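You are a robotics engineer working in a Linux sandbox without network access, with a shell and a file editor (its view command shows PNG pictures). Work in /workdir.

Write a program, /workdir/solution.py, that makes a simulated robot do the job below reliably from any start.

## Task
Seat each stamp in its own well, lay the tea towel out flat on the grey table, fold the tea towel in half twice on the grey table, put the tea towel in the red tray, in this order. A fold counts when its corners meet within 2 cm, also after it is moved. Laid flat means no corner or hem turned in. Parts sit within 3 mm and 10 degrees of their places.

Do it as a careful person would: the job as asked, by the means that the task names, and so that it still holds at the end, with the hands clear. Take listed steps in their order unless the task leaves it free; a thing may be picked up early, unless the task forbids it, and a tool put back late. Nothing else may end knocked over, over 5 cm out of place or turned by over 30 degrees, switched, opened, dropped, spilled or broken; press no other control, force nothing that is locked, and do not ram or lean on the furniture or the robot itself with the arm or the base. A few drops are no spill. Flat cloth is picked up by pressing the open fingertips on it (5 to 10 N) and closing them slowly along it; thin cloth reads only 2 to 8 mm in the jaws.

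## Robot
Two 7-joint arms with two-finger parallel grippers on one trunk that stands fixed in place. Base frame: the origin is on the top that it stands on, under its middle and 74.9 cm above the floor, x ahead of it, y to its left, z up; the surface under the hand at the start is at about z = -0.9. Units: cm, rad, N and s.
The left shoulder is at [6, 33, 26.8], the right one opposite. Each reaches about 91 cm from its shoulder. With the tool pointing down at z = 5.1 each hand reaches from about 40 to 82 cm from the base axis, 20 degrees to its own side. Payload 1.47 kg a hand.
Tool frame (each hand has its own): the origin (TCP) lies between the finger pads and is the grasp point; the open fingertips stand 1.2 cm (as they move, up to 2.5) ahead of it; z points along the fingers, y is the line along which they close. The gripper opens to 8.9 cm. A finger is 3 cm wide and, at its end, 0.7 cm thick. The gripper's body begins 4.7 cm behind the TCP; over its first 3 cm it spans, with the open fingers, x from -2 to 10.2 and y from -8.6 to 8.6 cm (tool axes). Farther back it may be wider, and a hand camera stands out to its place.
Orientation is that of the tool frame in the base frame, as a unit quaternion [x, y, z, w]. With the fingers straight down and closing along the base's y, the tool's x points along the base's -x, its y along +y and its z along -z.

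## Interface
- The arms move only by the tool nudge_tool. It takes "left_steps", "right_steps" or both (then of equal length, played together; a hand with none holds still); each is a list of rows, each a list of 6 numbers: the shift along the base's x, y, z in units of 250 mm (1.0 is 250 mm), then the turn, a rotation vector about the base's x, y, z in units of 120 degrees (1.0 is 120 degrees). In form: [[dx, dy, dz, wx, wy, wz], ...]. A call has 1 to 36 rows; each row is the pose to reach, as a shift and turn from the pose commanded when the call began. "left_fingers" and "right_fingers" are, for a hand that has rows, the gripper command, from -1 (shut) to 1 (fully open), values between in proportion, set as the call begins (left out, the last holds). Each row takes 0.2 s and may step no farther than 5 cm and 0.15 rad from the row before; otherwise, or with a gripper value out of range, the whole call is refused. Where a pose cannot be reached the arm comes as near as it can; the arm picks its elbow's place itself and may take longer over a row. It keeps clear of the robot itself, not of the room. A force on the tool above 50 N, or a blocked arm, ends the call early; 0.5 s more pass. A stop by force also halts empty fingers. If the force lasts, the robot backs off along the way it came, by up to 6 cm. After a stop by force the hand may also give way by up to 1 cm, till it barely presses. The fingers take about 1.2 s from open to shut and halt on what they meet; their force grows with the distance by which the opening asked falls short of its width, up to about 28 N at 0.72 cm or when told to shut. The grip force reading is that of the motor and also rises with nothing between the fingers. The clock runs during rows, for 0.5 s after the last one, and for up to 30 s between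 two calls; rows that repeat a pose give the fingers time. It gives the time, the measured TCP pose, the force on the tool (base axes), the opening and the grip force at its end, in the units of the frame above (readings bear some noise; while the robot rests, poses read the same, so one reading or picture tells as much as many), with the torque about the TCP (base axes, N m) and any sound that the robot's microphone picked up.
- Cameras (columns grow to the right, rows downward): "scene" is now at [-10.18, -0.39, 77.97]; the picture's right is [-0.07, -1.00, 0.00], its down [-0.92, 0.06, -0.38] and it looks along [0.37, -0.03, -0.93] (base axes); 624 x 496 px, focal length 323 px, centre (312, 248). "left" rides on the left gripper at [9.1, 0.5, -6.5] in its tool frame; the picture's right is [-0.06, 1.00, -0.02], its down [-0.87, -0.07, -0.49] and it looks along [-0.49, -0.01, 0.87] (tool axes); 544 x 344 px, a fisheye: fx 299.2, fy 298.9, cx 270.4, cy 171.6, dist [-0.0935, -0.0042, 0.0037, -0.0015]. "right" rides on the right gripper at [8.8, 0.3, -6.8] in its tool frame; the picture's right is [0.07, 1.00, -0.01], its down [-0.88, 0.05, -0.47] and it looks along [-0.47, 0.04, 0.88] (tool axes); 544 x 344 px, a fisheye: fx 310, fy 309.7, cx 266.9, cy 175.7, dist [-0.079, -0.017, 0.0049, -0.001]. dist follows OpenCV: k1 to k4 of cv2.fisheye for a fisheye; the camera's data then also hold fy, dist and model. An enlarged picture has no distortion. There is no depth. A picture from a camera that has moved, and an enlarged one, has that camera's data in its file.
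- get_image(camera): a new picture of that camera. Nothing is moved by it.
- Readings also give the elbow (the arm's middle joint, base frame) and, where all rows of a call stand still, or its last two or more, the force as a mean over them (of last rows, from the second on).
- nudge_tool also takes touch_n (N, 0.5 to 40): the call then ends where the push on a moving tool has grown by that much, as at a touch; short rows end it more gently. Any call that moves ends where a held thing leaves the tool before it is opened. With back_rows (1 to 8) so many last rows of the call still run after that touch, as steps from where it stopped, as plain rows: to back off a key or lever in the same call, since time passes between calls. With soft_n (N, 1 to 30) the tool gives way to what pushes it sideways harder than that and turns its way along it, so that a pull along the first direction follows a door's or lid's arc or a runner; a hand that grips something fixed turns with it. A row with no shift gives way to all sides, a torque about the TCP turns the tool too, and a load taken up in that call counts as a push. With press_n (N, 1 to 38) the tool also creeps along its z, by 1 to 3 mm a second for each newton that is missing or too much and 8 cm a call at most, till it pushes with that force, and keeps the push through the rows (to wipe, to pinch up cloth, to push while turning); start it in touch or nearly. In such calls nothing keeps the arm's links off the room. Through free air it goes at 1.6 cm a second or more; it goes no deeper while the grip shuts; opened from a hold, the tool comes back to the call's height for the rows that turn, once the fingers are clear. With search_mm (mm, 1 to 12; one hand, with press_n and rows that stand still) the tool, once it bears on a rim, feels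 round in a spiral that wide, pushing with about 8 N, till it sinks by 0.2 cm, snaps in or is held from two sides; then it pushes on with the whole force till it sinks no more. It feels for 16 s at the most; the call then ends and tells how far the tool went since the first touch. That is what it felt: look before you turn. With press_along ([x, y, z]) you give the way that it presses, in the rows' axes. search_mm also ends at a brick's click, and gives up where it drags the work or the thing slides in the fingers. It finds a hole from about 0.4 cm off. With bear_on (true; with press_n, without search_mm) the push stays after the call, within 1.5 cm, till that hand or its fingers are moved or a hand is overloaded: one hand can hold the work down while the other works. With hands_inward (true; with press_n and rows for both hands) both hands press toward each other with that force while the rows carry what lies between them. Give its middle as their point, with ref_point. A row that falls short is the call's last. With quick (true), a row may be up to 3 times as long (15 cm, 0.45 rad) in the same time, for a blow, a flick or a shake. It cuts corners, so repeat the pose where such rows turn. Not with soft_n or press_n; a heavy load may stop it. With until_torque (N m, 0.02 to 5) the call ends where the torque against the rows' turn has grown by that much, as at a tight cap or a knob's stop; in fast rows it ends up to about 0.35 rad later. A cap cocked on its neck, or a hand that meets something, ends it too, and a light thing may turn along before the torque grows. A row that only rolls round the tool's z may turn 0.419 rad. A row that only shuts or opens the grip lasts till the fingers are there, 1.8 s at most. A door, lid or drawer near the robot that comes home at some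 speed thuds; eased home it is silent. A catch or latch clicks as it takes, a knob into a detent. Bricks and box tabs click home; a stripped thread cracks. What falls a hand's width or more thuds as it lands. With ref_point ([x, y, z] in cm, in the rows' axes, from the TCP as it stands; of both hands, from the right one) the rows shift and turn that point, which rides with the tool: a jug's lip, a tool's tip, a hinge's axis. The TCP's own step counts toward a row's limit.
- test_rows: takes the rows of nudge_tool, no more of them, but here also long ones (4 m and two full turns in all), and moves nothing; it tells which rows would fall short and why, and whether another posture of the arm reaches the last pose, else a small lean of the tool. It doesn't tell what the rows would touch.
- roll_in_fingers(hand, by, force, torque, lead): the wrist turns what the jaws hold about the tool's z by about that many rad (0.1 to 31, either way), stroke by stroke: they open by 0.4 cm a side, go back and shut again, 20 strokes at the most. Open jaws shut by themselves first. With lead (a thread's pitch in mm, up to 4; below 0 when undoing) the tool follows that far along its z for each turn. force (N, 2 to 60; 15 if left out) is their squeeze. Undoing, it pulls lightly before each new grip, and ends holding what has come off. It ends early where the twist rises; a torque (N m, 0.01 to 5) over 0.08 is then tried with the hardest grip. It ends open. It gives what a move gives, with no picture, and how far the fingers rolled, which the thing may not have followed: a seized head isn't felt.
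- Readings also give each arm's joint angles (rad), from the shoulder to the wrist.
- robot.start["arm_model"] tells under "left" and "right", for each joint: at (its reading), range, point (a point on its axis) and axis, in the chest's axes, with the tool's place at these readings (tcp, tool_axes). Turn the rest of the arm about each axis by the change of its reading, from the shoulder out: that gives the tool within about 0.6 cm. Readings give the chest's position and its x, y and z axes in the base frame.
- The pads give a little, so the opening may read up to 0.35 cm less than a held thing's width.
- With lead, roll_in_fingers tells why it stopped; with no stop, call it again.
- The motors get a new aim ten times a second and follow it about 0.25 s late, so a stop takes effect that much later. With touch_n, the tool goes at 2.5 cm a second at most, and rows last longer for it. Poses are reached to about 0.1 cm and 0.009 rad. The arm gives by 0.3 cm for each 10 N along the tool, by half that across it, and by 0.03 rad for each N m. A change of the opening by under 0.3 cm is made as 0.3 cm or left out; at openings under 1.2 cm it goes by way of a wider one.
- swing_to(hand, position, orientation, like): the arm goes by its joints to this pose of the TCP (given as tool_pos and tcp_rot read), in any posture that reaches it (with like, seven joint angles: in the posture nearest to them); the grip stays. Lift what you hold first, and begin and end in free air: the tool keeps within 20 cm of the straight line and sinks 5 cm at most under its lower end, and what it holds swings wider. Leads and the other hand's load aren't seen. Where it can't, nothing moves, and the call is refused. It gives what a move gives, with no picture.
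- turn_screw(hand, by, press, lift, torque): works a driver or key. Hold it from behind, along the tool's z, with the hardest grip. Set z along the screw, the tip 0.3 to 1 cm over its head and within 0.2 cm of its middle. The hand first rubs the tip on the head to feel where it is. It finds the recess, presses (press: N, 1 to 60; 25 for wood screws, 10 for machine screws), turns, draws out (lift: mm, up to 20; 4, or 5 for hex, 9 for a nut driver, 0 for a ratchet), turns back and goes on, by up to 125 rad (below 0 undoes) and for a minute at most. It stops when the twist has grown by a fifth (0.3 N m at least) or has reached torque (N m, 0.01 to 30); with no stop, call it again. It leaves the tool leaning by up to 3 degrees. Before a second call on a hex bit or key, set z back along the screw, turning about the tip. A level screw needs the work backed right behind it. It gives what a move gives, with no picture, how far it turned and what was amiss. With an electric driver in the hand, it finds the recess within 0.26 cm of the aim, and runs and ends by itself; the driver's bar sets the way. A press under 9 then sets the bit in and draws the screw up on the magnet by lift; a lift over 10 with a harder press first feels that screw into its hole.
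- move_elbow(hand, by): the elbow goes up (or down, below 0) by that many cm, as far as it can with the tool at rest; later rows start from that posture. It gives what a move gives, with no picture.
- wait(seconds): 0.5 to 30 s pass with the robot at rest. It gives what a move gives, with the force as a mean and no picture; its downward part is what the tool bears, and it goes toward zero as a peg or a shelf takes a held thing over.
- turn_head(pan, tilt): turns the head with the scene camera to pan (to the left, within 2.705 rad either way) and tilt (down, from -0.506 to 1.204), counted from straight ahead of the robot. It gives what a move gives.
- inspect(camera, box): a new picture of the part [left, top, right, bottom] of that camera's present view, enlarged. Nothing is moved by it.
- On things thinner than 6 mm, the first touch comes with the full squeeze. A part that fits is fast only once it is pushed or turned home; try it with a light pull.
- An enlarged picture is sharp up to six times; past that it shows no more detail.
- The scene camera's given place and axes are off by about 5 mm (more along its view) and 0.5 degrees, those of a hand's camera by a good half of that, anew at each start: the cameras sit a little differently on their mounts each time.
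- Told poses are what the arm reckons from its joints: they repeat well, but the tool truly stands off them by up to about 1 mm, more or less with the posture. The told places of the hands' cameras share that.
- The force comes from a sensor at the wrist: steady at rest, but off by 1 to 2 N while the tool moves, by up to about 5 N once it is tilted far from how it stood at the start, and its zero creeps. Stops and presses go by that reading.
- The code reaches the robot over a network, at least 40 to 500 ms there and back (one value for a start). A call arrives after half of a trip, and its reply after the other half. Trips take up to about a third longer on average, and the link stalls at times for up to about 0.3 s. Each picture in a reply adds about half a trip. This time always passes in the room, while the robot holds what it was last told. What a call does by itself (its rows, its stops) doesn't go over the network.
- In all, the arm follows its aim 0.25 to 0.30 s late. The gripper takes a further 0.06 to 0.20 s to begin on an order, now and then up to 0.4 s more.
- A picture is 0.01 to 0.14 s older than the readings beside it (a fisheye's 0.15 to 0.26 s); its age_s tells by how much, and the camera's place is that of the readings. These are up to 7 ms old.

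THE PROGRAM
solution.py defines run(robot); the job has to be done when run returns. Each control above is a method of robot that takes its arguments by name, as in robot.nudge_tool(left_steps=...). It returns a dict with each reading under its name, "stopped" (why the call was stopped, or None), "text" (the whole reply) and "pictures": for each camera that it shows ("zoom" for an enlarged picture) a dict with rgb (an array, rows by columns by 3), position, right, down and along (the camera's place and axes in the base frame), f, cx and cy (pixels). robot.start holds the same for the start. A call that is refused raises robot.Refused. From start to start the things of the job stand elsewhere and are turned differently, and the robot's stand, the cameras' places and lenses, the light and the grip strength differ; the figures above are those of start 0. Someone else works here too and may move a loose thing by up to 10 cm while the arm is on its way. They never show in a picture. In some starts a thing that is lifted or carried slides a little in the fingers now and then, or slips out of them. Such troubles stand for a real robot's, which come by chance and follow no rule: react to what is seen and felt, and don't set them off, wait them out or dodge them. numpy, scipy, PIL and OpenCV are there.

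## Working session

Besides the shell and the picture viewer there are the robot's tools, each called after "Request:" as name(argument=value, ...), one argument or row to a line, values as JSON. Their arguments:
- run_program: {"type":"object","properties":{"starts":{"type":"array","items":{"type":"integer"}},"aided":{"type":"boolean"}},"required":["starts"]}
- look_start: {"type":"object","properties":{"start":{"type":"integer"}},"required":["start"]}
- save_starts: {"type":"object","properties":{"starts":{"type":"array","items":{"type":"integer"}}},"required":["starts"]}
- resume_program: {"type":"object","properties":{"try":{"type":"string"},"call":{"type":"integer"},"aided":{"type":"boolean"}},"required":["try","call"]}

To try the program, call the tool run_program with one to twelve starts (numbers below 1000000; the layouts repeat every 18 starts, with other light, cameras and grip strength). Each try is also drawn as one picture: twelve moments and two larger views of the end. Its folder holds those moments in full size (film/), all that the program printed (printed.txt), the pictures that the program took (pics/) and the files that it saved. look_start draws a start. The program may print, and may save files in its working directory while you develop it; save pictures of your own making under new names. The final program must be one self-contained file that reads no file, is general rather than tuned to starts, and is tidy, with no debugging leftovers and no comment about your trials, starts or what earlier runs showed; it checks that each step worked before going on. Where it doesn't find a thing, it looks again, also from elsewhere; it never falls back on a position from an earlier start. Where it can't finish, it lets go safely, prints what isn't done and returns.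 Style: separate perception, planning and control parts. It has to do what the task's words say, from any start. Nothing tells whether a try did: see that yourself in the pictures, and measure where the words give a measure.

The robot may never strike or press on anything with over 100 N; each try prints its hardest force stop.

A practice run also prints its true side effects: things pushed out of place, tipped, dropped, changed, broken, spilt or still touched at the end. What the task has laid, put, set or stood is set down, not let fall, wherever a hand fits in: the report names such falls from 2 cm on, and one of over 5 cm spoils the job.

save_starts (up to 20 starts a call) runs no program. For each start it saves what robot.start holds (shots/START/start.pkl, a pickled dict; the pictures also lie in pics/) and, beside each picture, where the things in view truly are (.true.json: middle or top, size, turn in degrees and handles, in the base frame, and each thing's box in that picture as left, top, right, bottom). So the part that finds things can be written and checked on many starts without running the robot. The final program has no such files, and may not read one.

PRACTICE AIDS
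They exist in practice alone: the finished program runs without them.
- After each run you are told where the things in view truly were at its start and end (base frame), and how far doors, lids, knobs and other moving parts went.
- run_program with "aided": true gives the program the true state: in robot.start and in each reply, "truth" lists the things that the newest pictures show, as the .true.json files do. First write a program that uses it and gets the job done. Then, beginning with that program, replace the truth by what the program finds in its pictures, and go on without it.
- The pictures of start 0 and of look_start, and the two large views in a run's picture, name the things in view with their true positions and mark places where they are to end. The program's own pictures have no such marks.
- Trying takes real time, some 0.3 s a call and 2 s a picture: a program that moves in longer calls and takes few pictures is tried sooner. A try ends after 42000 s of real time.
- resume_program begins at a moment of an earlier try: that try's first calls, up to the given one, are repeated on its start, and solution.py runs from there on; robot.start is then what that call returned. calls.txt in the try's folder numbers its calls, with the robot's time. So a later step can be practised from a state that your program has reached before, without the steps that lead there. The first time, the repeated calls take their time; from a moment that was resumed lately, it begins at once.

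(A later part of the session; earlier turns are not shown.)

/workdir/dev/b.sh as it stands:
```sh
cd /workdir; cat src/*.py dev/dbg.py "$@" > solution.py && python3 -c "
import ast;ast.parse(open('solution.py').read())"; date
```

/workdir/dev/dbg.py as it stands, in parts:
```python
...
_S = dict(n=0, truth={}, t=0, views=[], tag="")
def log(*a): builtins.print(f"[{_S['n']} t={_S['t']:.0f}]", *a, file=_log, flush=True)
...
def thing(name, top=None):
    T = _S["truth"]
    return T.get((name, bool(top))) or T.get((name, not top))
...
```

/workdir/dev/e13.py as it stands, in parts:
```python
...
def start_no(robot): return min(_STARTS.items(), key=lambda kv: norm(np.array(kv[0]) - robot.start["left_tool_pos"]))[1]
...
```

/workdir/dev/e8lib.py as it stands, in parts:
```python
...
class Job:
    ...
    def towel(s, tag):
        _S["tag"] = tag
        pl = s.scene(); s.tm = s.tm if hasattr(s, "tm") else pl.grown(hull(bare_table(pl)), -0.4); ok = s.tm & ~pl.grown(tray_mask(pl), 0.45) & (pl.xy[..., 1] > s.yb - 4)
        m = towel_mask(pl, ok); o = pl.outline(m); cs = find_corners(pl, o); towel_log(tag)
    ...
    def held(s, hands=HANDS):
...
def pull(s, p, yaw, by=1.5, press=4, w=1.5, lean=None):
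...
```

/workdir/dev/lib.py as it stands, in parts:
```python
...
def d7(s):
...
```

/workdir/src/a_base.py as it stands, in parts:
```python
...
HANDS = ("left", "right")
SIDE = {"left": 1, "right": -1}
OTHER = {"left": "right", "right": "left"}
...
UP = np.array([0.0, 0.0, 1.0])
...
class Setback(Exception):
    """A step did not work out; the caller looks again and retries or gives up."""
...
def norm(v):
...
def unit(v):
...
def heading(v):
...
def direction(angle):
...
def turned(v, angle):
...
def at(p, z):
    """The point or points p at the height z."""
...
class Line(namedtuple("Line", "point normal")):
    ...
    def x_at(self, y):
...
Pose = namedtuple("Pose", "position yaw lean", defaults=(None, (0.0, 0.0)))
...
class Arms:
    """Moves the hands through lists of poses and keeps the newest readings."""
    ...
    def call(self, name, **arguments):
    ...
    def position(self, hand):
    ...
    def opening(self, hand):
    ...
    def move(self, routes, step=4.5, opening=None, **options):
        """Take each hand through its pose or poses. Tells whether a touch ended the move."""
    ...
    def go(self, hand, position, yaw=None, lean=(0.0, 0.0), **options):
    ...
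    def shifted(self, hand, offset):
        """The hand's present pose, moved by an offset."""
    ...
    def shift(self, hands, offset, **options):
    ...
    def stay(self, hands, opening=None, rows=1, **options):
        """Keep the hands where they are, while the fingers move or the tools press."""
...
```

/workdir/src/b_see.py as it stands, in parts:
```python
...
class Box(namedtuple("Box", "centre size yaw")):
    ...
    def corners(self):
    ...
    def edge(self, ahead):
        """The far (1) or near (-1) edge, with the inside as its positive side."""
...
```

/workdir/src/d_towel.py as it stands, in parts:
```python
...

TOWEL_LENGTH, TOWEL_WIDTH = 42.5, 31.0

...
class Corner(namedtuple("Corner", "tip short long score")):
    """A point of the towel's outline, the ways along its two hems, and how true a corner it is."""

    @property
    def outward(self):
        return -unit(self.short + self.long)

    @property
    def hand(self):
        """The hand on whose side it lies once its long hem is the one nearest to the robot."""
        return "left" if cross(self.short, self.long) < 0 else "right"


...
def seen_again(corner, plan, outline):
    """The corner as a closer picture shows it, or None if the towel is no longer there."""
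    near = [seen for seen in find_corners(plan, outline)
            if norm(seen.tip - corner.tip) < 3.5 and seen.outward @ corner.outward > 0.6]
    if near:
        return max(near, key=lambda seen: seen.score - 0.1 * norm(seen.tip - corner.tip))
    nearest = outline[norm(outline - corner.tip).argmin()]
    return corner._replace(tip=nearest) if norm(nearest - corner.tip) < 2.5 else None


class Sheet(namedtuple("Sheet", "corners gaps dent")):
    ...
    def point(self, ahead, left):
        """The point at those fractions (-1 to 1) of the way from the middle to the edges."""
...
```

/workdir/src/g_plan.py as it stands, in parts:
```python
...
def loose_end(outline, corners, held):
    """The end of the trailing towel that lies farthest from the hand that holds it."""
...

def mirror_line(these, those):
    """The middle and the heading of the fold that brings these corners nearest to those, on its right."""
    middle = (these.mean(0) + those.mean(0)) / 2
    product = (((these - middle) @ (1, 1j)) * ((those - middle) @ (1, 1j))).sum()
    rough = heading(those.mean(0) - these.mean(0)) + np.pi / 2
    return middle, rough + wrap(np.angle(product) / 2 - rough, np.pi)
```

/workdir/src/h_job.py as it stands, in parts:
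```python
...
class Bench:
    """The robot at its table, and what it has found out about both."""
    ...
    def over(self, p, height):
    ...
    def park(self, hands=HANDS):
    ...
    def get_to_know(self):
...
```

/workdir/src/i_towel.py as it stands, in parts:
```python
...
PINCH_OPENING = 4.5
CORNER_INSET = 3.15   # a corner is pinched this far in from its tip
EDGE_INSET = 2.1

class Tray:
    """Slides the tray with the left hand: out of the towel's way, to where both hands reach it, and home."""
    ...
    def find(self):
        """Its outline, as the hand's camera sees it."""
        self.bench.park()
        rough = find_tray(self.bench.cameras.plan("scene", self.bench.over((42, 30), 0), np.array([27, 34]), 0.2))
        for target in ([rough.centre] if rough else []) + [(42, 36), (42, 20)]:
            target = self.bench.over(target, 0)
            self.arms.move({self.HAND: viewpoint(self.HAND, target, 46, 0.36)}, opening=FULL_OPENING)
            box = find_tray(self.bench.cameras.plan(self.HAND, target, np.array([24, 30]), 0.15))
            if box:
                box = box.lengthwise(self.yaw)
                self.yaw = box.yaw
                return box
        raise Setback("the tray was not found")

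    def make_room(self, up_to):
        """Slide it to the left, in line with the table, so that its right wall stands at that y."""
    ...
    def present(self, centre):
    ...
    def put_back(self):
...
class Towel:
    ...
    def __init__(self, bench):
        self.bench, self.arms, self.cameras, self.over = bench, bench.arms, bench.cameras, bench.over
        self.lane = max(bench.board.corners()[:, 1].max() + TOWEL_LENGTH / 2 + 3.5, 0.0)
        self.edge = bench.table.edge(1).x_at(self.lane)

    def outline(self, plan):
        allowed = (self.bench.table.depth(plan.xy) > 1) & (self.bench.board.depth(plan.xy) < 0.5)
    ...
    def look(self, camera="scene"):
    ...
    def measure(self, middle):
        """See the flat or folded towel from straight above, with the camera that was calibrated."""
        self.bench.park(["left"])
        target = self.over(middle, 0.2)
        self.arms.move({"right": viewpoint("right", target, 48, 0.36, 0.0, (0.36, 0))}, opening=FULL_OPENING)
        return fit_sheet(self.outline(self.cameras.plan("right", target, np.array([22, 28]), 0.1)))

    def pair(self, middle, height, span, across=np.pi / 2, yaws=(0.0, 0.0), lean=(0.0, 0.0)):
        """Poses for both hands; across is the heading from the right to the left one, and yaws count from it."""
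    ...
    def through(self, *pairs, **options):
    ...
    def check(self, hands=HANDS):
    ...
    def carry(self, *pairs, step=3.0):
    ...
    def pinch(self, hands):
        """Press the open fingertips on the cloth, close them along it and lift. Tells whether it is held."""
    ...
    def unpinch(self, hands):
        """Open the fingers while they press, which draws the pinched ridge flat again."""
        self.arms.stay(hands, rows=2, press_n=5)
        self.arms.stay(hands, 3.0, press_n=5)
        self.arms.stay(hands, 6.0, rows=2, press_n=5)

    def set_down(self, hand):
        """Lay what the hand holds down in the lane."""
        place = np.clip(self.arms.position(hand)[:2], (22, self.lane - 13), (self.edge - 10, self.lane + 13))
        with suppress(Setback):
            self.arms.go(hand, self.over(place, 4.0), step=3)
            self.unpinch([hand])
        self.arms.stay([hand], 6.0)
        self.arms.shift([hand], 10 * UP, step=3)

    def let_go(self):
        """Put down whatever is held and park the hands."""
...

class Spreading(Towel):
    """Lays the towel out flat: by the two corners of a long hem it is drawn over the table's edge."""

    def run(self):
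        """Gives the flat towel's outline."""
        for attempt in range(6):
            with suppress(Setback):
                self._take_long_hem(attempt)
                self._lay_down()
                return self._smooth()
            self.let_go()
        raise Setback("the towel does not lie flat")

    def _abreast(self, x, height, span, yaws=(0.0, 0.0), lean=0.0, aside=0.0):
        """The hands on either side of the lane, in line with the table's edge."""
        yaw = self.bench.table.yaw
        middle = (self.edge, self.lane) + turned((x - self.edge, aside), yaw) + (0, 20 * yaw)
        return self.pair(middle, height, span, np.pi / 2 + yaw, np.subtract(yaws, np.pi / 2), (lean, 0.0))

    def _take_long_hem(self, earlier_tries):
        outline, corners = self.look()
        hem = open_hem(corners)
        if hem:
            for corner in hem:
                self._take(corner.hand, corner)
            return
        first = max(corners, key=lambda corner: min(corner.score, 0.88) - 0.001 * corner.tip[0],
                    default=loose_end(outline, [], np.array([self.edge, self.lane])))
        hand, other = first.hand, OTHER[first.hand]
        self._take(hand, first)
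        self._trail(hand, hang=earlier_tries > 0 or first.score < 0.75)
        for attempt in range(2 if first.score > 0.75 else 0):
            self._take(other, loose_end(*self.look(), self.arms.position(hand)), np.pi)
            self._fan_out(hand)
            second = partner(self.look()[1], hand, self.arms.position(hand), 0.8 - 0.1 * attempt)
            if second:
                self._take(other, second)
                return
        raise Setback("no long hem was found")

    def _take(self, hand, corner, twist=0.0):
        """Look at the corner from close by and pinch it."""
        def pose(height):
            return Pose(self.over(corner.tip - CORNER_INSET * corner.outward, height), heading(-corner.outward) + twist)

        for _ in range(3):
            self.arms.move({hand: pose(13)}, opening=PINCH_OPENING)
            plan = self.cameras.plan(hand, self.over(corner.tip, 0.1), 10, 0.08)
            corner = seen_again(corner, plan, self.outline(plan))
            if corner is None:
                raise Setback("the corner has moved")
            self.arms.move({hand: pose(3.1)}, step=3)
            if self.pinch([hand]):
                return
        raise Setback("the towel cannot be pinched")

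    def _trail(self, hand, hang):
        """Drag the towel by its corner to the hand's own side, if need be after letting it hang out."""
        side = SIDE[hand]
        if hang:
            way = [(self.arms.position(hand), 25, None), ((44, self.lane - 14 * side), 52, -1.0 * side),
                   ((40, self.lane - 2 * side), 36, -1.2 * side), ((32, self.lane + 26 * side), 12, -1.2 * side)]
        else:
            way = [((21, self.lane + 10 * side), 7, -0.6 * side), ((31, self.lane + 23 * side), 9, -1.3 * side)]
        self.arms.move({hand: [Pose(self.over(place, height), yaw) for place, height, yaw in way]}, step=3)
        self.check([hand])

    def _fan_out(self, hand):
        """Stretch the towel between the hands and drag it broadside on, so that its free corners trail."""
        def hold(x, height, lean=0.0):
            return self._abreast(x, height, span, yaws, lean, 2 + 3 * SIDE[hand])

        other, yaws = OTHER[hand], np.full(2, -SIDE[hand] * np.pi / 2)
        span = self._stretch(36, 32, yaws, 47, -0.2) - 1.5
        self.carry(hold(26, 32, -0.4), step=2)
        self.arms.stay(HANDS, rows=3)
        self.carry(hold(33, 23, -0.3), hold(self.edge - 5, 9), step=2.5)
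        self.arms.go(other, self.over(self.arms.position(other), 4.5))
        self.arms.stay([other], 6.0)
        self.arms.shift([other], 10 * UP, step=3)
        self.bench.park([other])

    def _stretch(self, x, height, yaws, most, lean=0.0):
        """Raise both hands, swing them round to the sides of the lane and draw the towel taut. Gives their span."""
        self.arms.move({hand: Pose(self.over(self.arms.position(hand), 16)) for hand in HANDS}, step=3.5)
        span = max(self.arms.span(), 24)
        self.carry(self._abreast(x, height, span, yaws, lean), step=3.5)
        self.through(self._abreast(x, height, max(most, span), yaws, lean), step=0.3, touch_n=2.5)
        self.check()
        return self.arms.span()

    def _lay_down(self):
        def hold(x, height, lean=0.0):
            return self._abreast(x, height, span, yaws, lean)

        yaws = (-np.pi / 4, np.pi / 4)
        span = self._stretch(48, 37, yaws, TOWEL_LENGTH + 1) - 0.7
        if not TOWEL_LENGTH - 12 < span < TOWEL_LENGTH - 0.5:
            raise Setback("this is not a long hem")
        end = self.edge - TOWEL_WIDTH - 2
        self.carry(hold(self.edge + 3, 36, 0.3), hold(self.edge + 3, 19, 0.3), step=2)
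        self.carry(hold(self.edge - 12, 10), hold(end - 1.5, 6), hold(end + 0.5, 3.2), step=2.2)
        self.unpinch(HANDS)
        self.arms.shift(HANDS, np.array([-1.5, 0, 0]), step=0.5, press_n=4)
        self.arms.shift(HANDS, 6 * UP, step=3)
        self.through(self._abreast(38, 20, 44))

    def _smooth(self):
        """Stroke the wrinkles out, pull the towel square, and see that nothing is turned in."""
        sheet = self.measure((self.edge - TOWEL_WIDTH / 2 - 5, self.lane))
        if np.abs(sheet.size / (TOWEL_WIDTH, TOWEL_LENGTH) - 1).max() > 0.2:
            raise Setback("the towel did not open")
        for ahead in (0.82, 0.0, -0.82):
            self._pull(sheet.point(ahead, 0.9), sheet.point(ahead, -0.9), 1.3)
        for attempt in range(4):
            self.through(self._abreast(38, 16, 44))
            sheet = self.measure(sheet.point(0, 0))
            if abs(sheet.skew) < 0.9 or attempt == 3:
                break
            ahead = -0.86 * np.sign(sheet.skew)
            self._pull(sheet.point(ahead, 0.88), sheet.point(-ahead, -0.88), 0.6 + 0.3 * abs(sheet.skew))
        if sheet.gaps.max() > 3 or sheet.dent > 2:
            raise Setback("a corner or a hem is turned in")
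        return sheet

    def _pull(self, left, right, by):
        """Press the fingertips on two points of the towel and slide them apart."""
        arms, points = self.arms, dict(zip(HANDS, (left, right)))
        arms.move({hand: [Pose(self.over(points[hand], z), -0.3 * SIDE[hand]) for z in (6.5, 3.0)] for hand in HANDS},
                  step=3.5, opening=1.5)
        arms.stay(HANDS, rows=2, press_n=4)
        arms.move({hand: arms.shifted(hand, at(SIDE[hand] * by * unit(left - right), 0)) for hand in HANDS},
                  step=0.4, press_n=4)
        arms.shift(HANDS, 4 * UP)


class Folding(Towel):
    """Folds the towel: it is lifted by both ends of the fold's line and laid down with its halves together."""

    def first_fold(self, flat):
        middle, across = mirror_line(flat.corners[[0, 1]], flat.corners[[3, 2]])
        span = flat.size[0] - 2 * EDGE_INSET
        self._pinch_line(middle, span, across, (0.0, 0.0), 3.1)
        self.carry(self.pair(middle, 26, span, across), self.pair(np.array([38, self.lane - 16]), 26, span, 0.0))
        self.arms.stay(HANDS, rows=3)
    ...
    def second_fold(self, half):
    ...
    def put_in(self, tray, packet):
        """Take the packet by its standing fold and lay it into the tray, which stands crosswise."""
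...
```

View /workdir/out/m.png

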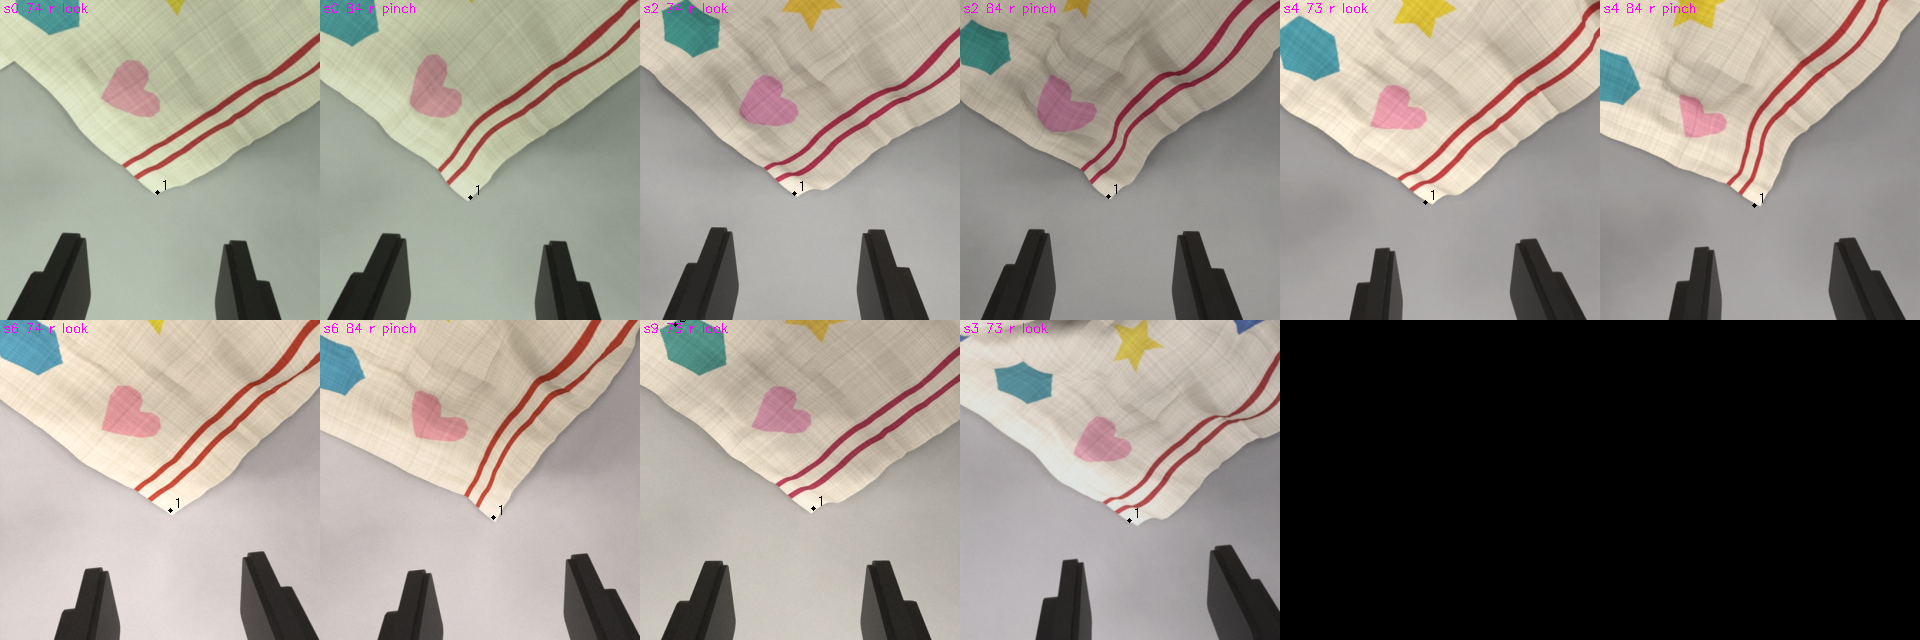

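```bash
cd /workdir && for s in 0 2 3 4 9; do echo -n "$s: "; grep -A1 SHEET runs/024_start$s/log.txt | grep TRUE | sed 's/.*\]\] //; s/d01.*d13//' | tr '\n' '|'; echo; done; python3 dev/ov.py 24 0,2,4,9,6,5 'measure' 3 600 -1
```

```text
0: 0.89 1.7  [38.8, 41.8, 28.6, 27.9, 49.7, 48.6]|0.93 0.8  [41.7, 42.9, 29.8, 30.0, 52.5, 51.1]|0.97 0.0  [42.6, 43.2, 31.0, 30.8, 52.5, 53.2]|0.96 -0.1  [42.8, 43.1, 30.9, 30.9, 53.7, 52.1]|0.99 -0.3  [43.2, 43.2, 31.5, 31.0, 53.1, 53.5]|
2: 0.92 1.1  [41.5, 41.2, 29.9, 29.2, 52.4, 49.2]|0.94 0.5  [42.7, 41.9, 30.3, 30.2, 52.6, 51.3]|0.98 0.4  [42.9, 43.0, 31.1, 30.6, 52.7, 53.0]|
3: 0.88 2.4  [40.5, 40.7, 26.8, 30.5, 50.4, 48.8]|0.94 1.6  [42.7, 41.9, 29.1, 30.9, 52.9, 50.9]|0.96 1.3  [42.7, 42.8, 30.0, 31.1, 53.0, 52.1]|
4: 0.9 1.9  [41.4, 41.6, 27.9, 29.2, 51.8, 48.9]|0.94 1.5  [42.4, 42.5, 29.5, 30.7, 53.7, 50.3]|0.97 1.1  [42.6, 43.1, 31.0, 31.1, 52.7, 53.1]|
9: 0.91 1.2  [42.0, 41.8, 28.7, 28.6, 52.5, 49.0]|0.95 0.5  [42.3, 42.1, 30.3, 30.5, 52.9, 51.1]|0.97 0.5  [42.7, 43.0, 31.2, 31.1, 52.2, 53.8]|
6
```

View /workdir/out/m.png

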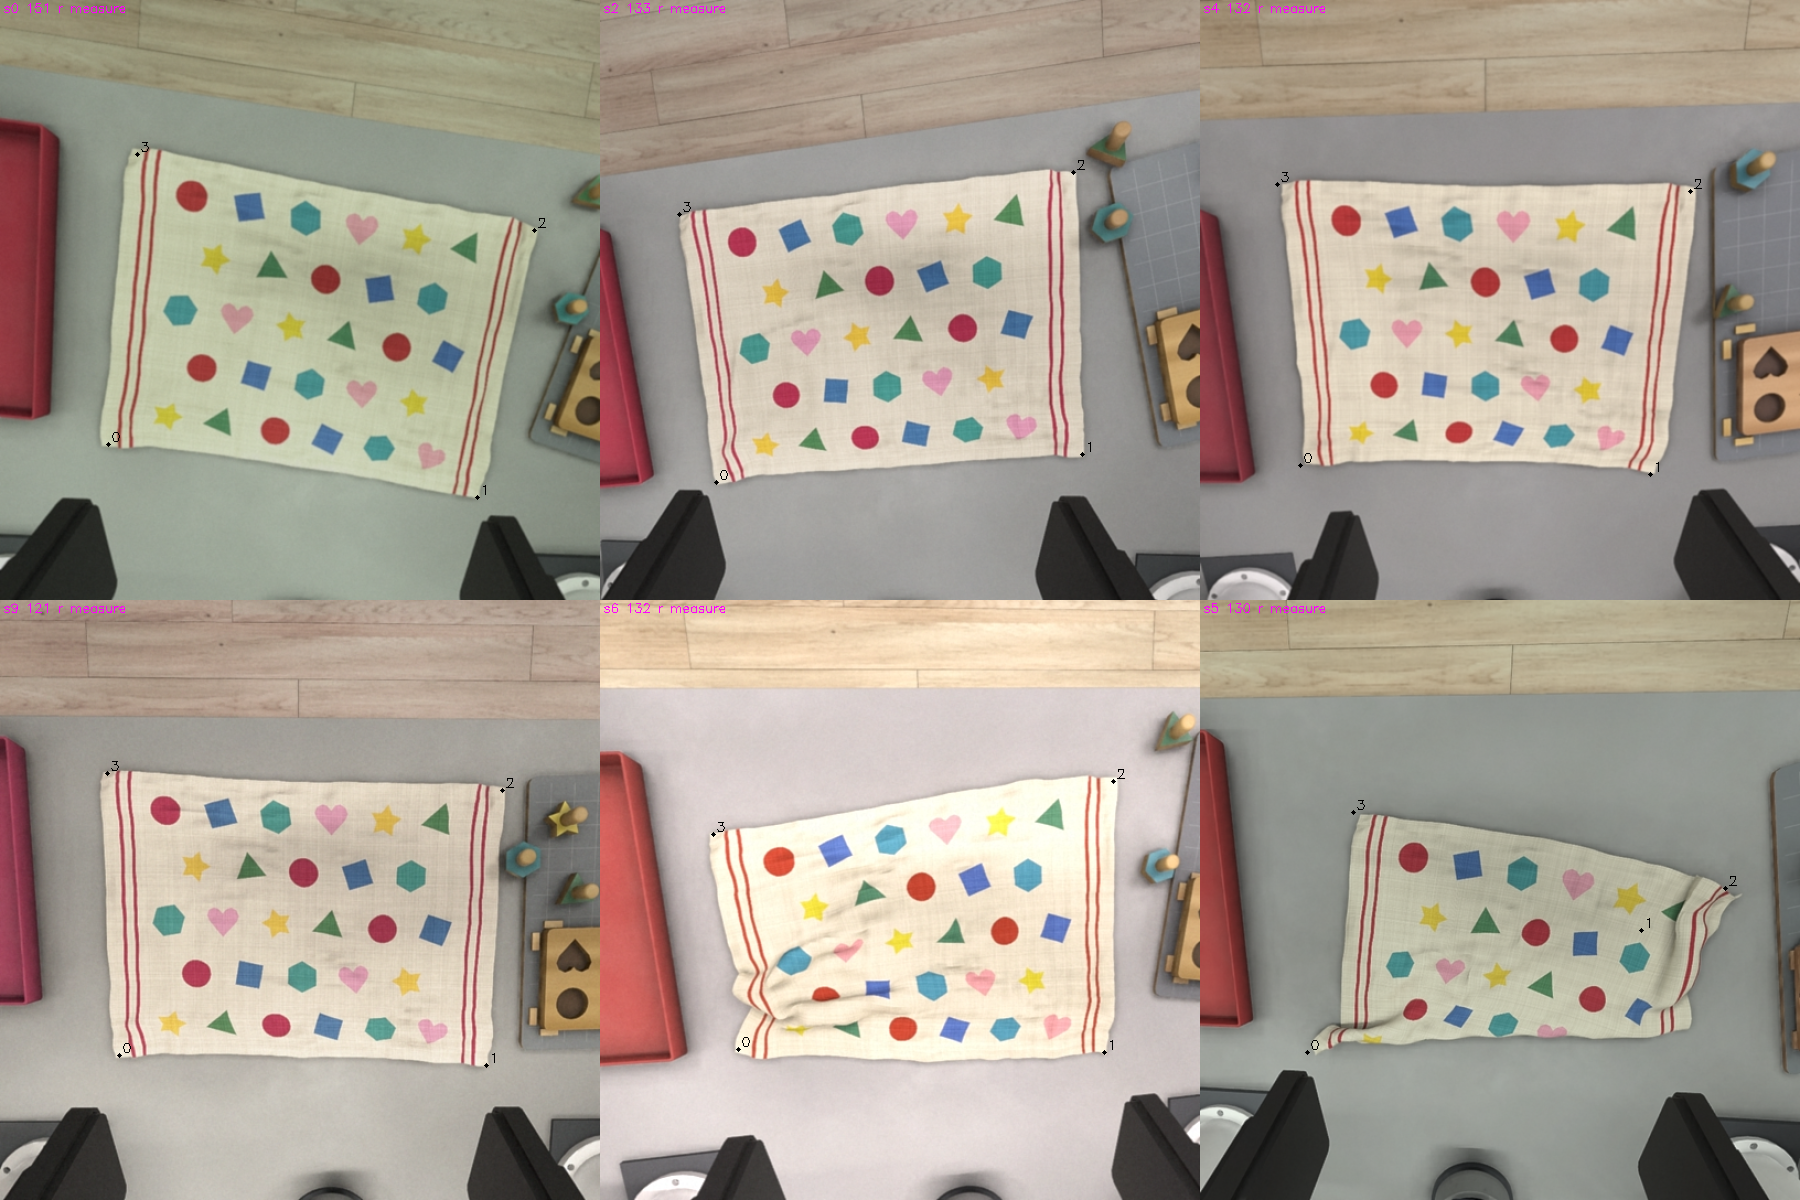

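```bash
cd /workdir && python3 - <<'E'
p='src/i_towel.py'; s=open(p).read()
a=s.index('class Spreading('); b=s.index('class Folding(')
s=s[:a]+'''class Spreading(Towel):
    """Lays the towel out flat: by the two corners of a long hem it is drawn over the table's edge."""

    def run(self):
        """Gives the flat towel's outline."""
        for attempt in range(6):
            with suppress(Setback):
                self._take_long_hem(attempt)
                self._lay_down()
                return self._smooth()
            self.let_go()
        raise Setback("the towel does not lie flat")

    def _abreast(self, x, height, span, yaws=(0.0, 0.0), lean=0.0, aside=0.0):
        """The hands on either side of the lane, in line with the table's edge."""
        yaw = self.bench.table.yaw
        middle = (self.edge, self.lane) + turned((x - self.edge, aside), yaw) + (0, 20 * yaw)
        return self.pair(middle, height, span, np.pi / 2 + yaw, np.subtract(yaws, np.pi / 2), (lean, 0.0))

    def _take_long_hem(self, earlier_tries):
        """Get hold of one corner, and fan the towel out so that its neighbour on a long hem comes free."""
        first = first_corner(*self.look(), self.released)
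        hand, other, side = first.hand, OTHER[first.hand], SIDE[first.hand]
        self._take(hand, first)
        tail = self._hang_out(hand) if earlier_tries or not first.true else self._turn_heap(hand)
        if not first.true:
            raise Setback("no corner was free")
        end = loose_end(self.look()[0], tail)
        twist = np.pi if end.outward[0] > -0.3 else 0.0
        self._take(other, end, twist)
        self._fan_out(hand, np.array([-0.63, np.pi / 2 - twist])[::side] * side)
        second = partner(self.look()[1], hand, self.arms.position(hand))
        if second is None:
            raise Setback("no long hem was found")
        self._take(other, second)

    def _take(self, hand, corner, twist=0.0):
        """Look at the corner from close by and pinch it."""
        def pose(height):
            place, yaw = corner_grip(corner)
            return Pose(self.over(place, height), yaw + twist)

        for _ in range(3):
            self.arms.move({hand: pose(13)}, opening=PINCH_OPENING)
            plan = self.cameras.plan(hand, self.over(corner.tip, 0.1), 10, 0.08)
            corner = seen_again(corner, plan, self.outline(plan))
            if corner is None:
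                raise Setback("the corner has moved")
            self.arms.move({hand: pose(3.1)}, step=3)
            if self.pinch([hand]):
                return
        raise Setback("the towel cannot be pinched")

    def _turn_heap(self, hand):
        """Drag the held corner round to the hand's own side. Gives the direction in which the far end lies."""
        side = SIDE[hand]
        self.arms.move({hand: [Pose(self.over((21, self.lane + 10 * side), 7), 0.4 * side),
                               Pose(self.over((31, self.lane + 23 * side), 9), -0.1 * side)]}, step=3)
        self.check([hand])
        return 1.0, -0.2 * side

    def _hang_out(self, hand):
        """Let the towel hang and trail it along the lane. Gives the direction in which the far end lies."""
        side = SIDE[hand]
        self.arms.move({hand: [Pose(self.over(self.arms.position(hand), 12)), Pose(self.over((30, self.lane), 38)),
                               Pose(self.over((18, self.lane - 4 * side), 55), -1.7 * side)]}, step=4)
        self.arms.stay([hand], rows=3)
        self.check([hand])
        self.arms.go(hand, self.over((58, self.lane + 14 * side), 22), -1.7 * side, step=3)
        self.check([hand])
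        return -1.0, -0.4 * side

    def _fan_out(self, hand, yaws):
        """Stretch the towel between the hands and drag it broadside on; then only that hand holds on."""
        def hold(x, height, lean=0.0):
            return self._abreast(x, height, span, yaws, lean, 2 + 3 * SIDE[hand])

        span, other = self._stretch(36, 32, yaws, 47, -0.2) - 1.5, OTHER[hand]
        self.carry(hold(26, 32, -0.4), step=2)
        self.arms.stay(HANDS, rows=3)
        self.carry(hold(33, 23, -0.3), hold(self.edge - 5, 9), step=2.5)
        self.arms.go(other, self.over(self.arms.position(other), 4.5))
        self.arms.stay([other], 6.0)
        self.arms.shift([other], 10 * UP, step=3)
        self.bench.park([other])

    def _stretch(self, x, height, yaws, most, lean=0.0):
        """Raise both hands, swing them round to the sides of the lane and draw the towel taut. Gives their span."""
        self.arms.move({hand: Pose(self.over(self.arms.position(hand), 16)) for hand in HANDS}, step=3.5)
        span = max(self.arms.span(), 24)
        self.carry(self._abreast(x, height, span, yaws, lean), step=3.5)
        self.through(self._abreast(x, height, max(most, span), yaws, lean), step=0.3, touch_n=2.5)
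        self.check()
        return self.arms.span()

    def _lay_down(self):
        def hold(x, height, lean=0.0):
            return self._abreast(x, height, span, lean=lean)

        span = self._stretch(48, 37, (0.0, 0.0), TOWEL_LENGTH + 1) - 0.7
        if not TOWEL_LENGTH - 12 < span < TOWEL_LENGTH - 0.5:
            raise Setback("this is not a long hem")
        end = self.edge - TOWEL_WIDTH - 2
        self.carry(hold(self.edge + 3, 36, 0.3), hold(self.edge + 3, 19, 0.3), step=2)
        self.carry(hold(self.edge - 12, 10), hold(end - 1.5, 6), hold(end + 0.5, 3.2), step=2.2)
        self.unpinch(HANDS)
        self.arms.shift(HANDS, np.array([-1.5, 0, 0]), step=0.5, press_n=4)
        self.arms.shift(HANDS, 6 * UP, step=3)

    def _smooth(self):
        """Stroke the wrinkles out, pull the towel square, and see that nothing is turned in."""
        sheet = self.measure((self.edge - TOWEL_WIDTH / 2 - 5, self.lane))
        for attempt in range(6):
            if sheet.lacking.max() > 11 or sheet.gaps.max() > 4:
                raise Setback("the towel did not open")
            strokes = (hem_strokes(sheet) if attempt < 3 else []) or squaring_strokes(sheet)
            if not strokes:
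                break
            for left, right, by in strokes:
                self._pull(sheet.inside(left), sheet.inside(right), by)
            sheet = self.measure(sheet.point(0, 0))
        if not lies_flat(sheet):
            raise Setback("a corner or a hem is turned in")
        return sheet

    def _pull(self, left, right, by):
        """Press the fingertips on two points of the towel and slide them apart."""
        arms, points = self.arms, dict(zip(HANDS, (left, right)))
        arms.move({hand: [Pose(self.over(points[hand], z), 0.0) for z in (7, 3.0)] for hand in HANDS},
                  step=3.5, opening=1.5)
        arms.stay(HANDS, rows=2, press_n=4)
        arms.move({hand: arms.shifted(hand, at(SIDE[hand] * by * unit(left - right), 0)) for hand in HANDS},
                  step=0.4, press_n=4)
        arms.shift(HANDS, 5 * UP)
        self.through(self._abreast(38, 10, 38))


'''+s[b:]
s=s.replace('''CORNER_INSET = 3.15   # a corner is pinched this far in from its tip
''','')
s=s.replace('''        self.edge = bench.table.edge(1).x_at(self.lane)
''','''        self.edge = bench.table.edge(1).x_at(self.lane)
        self.released = np.array([self.edge, self.lane])      # where the fingers last let go of it
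''')
s=s.replace('''        self.arms.stay(hands, rows=2, press_n=5)
''','''        self.released = np.mean([self.arms.position(hand)[:2] for hand in hands], 0)
        self.arms.stay(hands, rows=2, press_n=5)
''')
s=s.replace('''        self.bench.park(["left"])
        target = self.over(middle, 0.2)
''','''        self.bench.park()
        target = self.over(middle, 0.2)
''')
s=s.replace("(22, self.lane - 13), (self.edge - 10, self.lane + 13))","(22, self.lane - 17), (self.edge - 8, self.lane + 20))")
open(p,'w').write(s)

p='src/d_towel.py'; s=open(p).read()
s=s.replace("TOWEL_LENGTH, TOWEL_WIDTH = 42.5, 31.0","TOWEL_LENGTH, TOWEL_WIDTH = 43.0, 31.0")
s=s.replace('''    @property
    def outward(self):''','''    @property
    def true(self):
        return self.score > 0.75

    @property
    def outward(self):''')
s=s.replace('''    if near:
        return max(near, key=lambda seen: seen.score - 0.1 * norm(seen.tip - corner.tip))
''','''    if near:
        seen = max(near, key=lambda seen: seen.score - 0.1 * norm(seen.tip - corner.tip))
        hems = (seen.short, seen.long) if seen.hand == corner.hand else (seen.long, seen.short)
        return Corner(seen.tip, *hems, corner.score)
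''')
s=s.replace('''    @property
    def size(self):
        return self.sides''','''    def inside(self, corner):
        """The point at which the fingertips fit inside that corner."""
        here = self.corners[corner]
        return here + (2.2 + 0.5 * self.gaps[corner]) * unit(self.corners[[corner - 1, corner - 3]] - here).sum(0)

    @property
    def lacking(self):
        """By how much each edge is shorter than that of the flat towel."""
        return np.tile((TOWEL_WIDTH, TOWEL_LENGTH), 2) - self.sides

    @property
    def size(self):
        return self.sides''')
open(p,'w').write(s)

p='src/g_plan.py'; s=open(p).read()
b=s.index('def mirror_line')
s='''def loose_end(outline, toward):
    """The end of the towel that lies farthest in that direction."""
    tip = outline[(outline @ toward).argmax()]
    inward = unit(outline[norm(outline - tip) < 6].mean(0) - tip)
    return Corner(tip, turned(inward, 0.7), turned(inward, -0.7), 0.0)


def first_corner(outline, corners, tried):
    """A free corner away from the place that was tried last, or else the nearest end of the heap."""
    return max((corner for corner in corners if corner.true), default=loose_end(outline, (-1, 0)),
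               key=lambda corner: min(corner.score, 0.88) + 0.003 * norm(corner.tip - tried))


def partner(corners, hand, held):
    """The free corner that shares its long hem with the one in the hand, or None."""
    fitting = [corner for corner in corners if corner.true and corner.hand != hand
               and 20 < norm(held[:2] - corner.tip) < TOWEL_LENGTH and unit(held[:2] - corner.tip) @ corner.long > 0.6]
    return max(fitting, key=lambda corner: corner.score, default=None)


def corner_grip(corner):
    """Where to pinch and with what yaw: at a true corner the fingers close along the long hem."""
    if not corner.true:
        return corner.tip - 3.3 * corner.outward, heading(-corner.outward)
    inward = turned(corner.long, SIDE[corner.hand] * np.pi / 2)
    return corner.tip + 3.1 * corner.long + 1.7 * inward, heading(inward)


def hem_strokes(sheet):
    """For each hem that is not straight yet: the corners for the left and the right hand, and how far to pull."""
    hems = ((1, 0), (1, 2), (3, 2), (0, 3))
    return [(*hems[i], 0.5 + sheet.lacking[i] / 2) for i in np.argsort(sheet.lacking) if sheet.lacking[i] > 1.0]


def squaring_strokes(sheet):
    """The pull along the shorter diagonal, if the towel lies askew."""
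    diagonal = (1, 3) if sheet.skew > 0 else (0, 2)
    return [(*diagonal, 0.4 + 0.32 * abs(sheet.skew))] if abs(sheet.skew) > 0.9 else []


def lies_flat(sheet):
    """Its edges are straight and in proportion, and the cloth fills all four corners."""
    scale = sheet.size[1] / TOWEL_LENGTH
    misfit = np.abs(sheet.sides - scale * np.tile((TOWEL_WIDTH, TOWEL_LENGTH), 2)).max()
    return 0.93 < scale < 1.1 and misfit < 1.8 and sheet.gaps.max() < 1.3 and sheet.dent < 1.5


'''+s[b:]
open(p,'w').write(s)
E
cat > dev/e15.py <<'E'
_n0 = Arms._nudge
def _n1(self, steps, opening, options):
    r = _n0(self, steps, opening, options)
    if _S.get("trace"):
        self.call("get_image", camera="scene")
        log("  TR", opening, options.get("press_n"), [self.position(h).round(1).tolist() for h in HANDS], [self.opening(h) for h in HANDS], thing("tea towel")["own_corners"])
    return r
Arms._nudge = _n1
def spread(tag):
    C = np.array(thing("tea towel")["own_corners"]); log(tag, "d01 d32", norm(C[0] - C[1]).round(1), norm(C[3] - C[2]).round(1), "all", norm(C - C[:, None]).max().round(1))
def run(robot):
    try: run2(robot)
    except Exception as e: log("END", repr(e), traceback.format_exc()[-600:] if not isinstance(e, Setback) else "")
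def run2(robot):
    k = start_no(robot)
    b = Bench(robot); b.get_to_know(); sp = Spreading(b); tray = Tray(b); a = b.arms; log("start", k, "lane", sp.lane, sp.edge, b.table.yaw)
    tray.make_room(sp.lane + 28); sheet = None
    for attempt in range(3):
        with suppress(Setback):
            sp._take_long_hem(attempt); sp._lay_down(); sheet = sp._smooth(); log("FLAT", attempt)
            if attempt: return
            if k not in (1, 7, 10): break
        sp.let_go(); sheet = None
    if sheet is None: return
    f = Folding(b); half = f.first_fold(sheet); spread("FOLD1")
    _S["trace"] = True; packet = f.second_fold(half); _S["trace"] = False; spread("FOLD2")
    box = tray.present(np.array([40, sp.lane + 24])); packet = f.measure(packet.point(0, 0))
    _S["trace"] = True; f.put_in(box, packet); _S["trace"] = False; spread("IN"); tray.put_back(); spread("HOME")
E
sh dev/b.sh dev/e13.py dev/e15.py
```

```text
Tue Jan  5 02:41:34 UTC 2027
```

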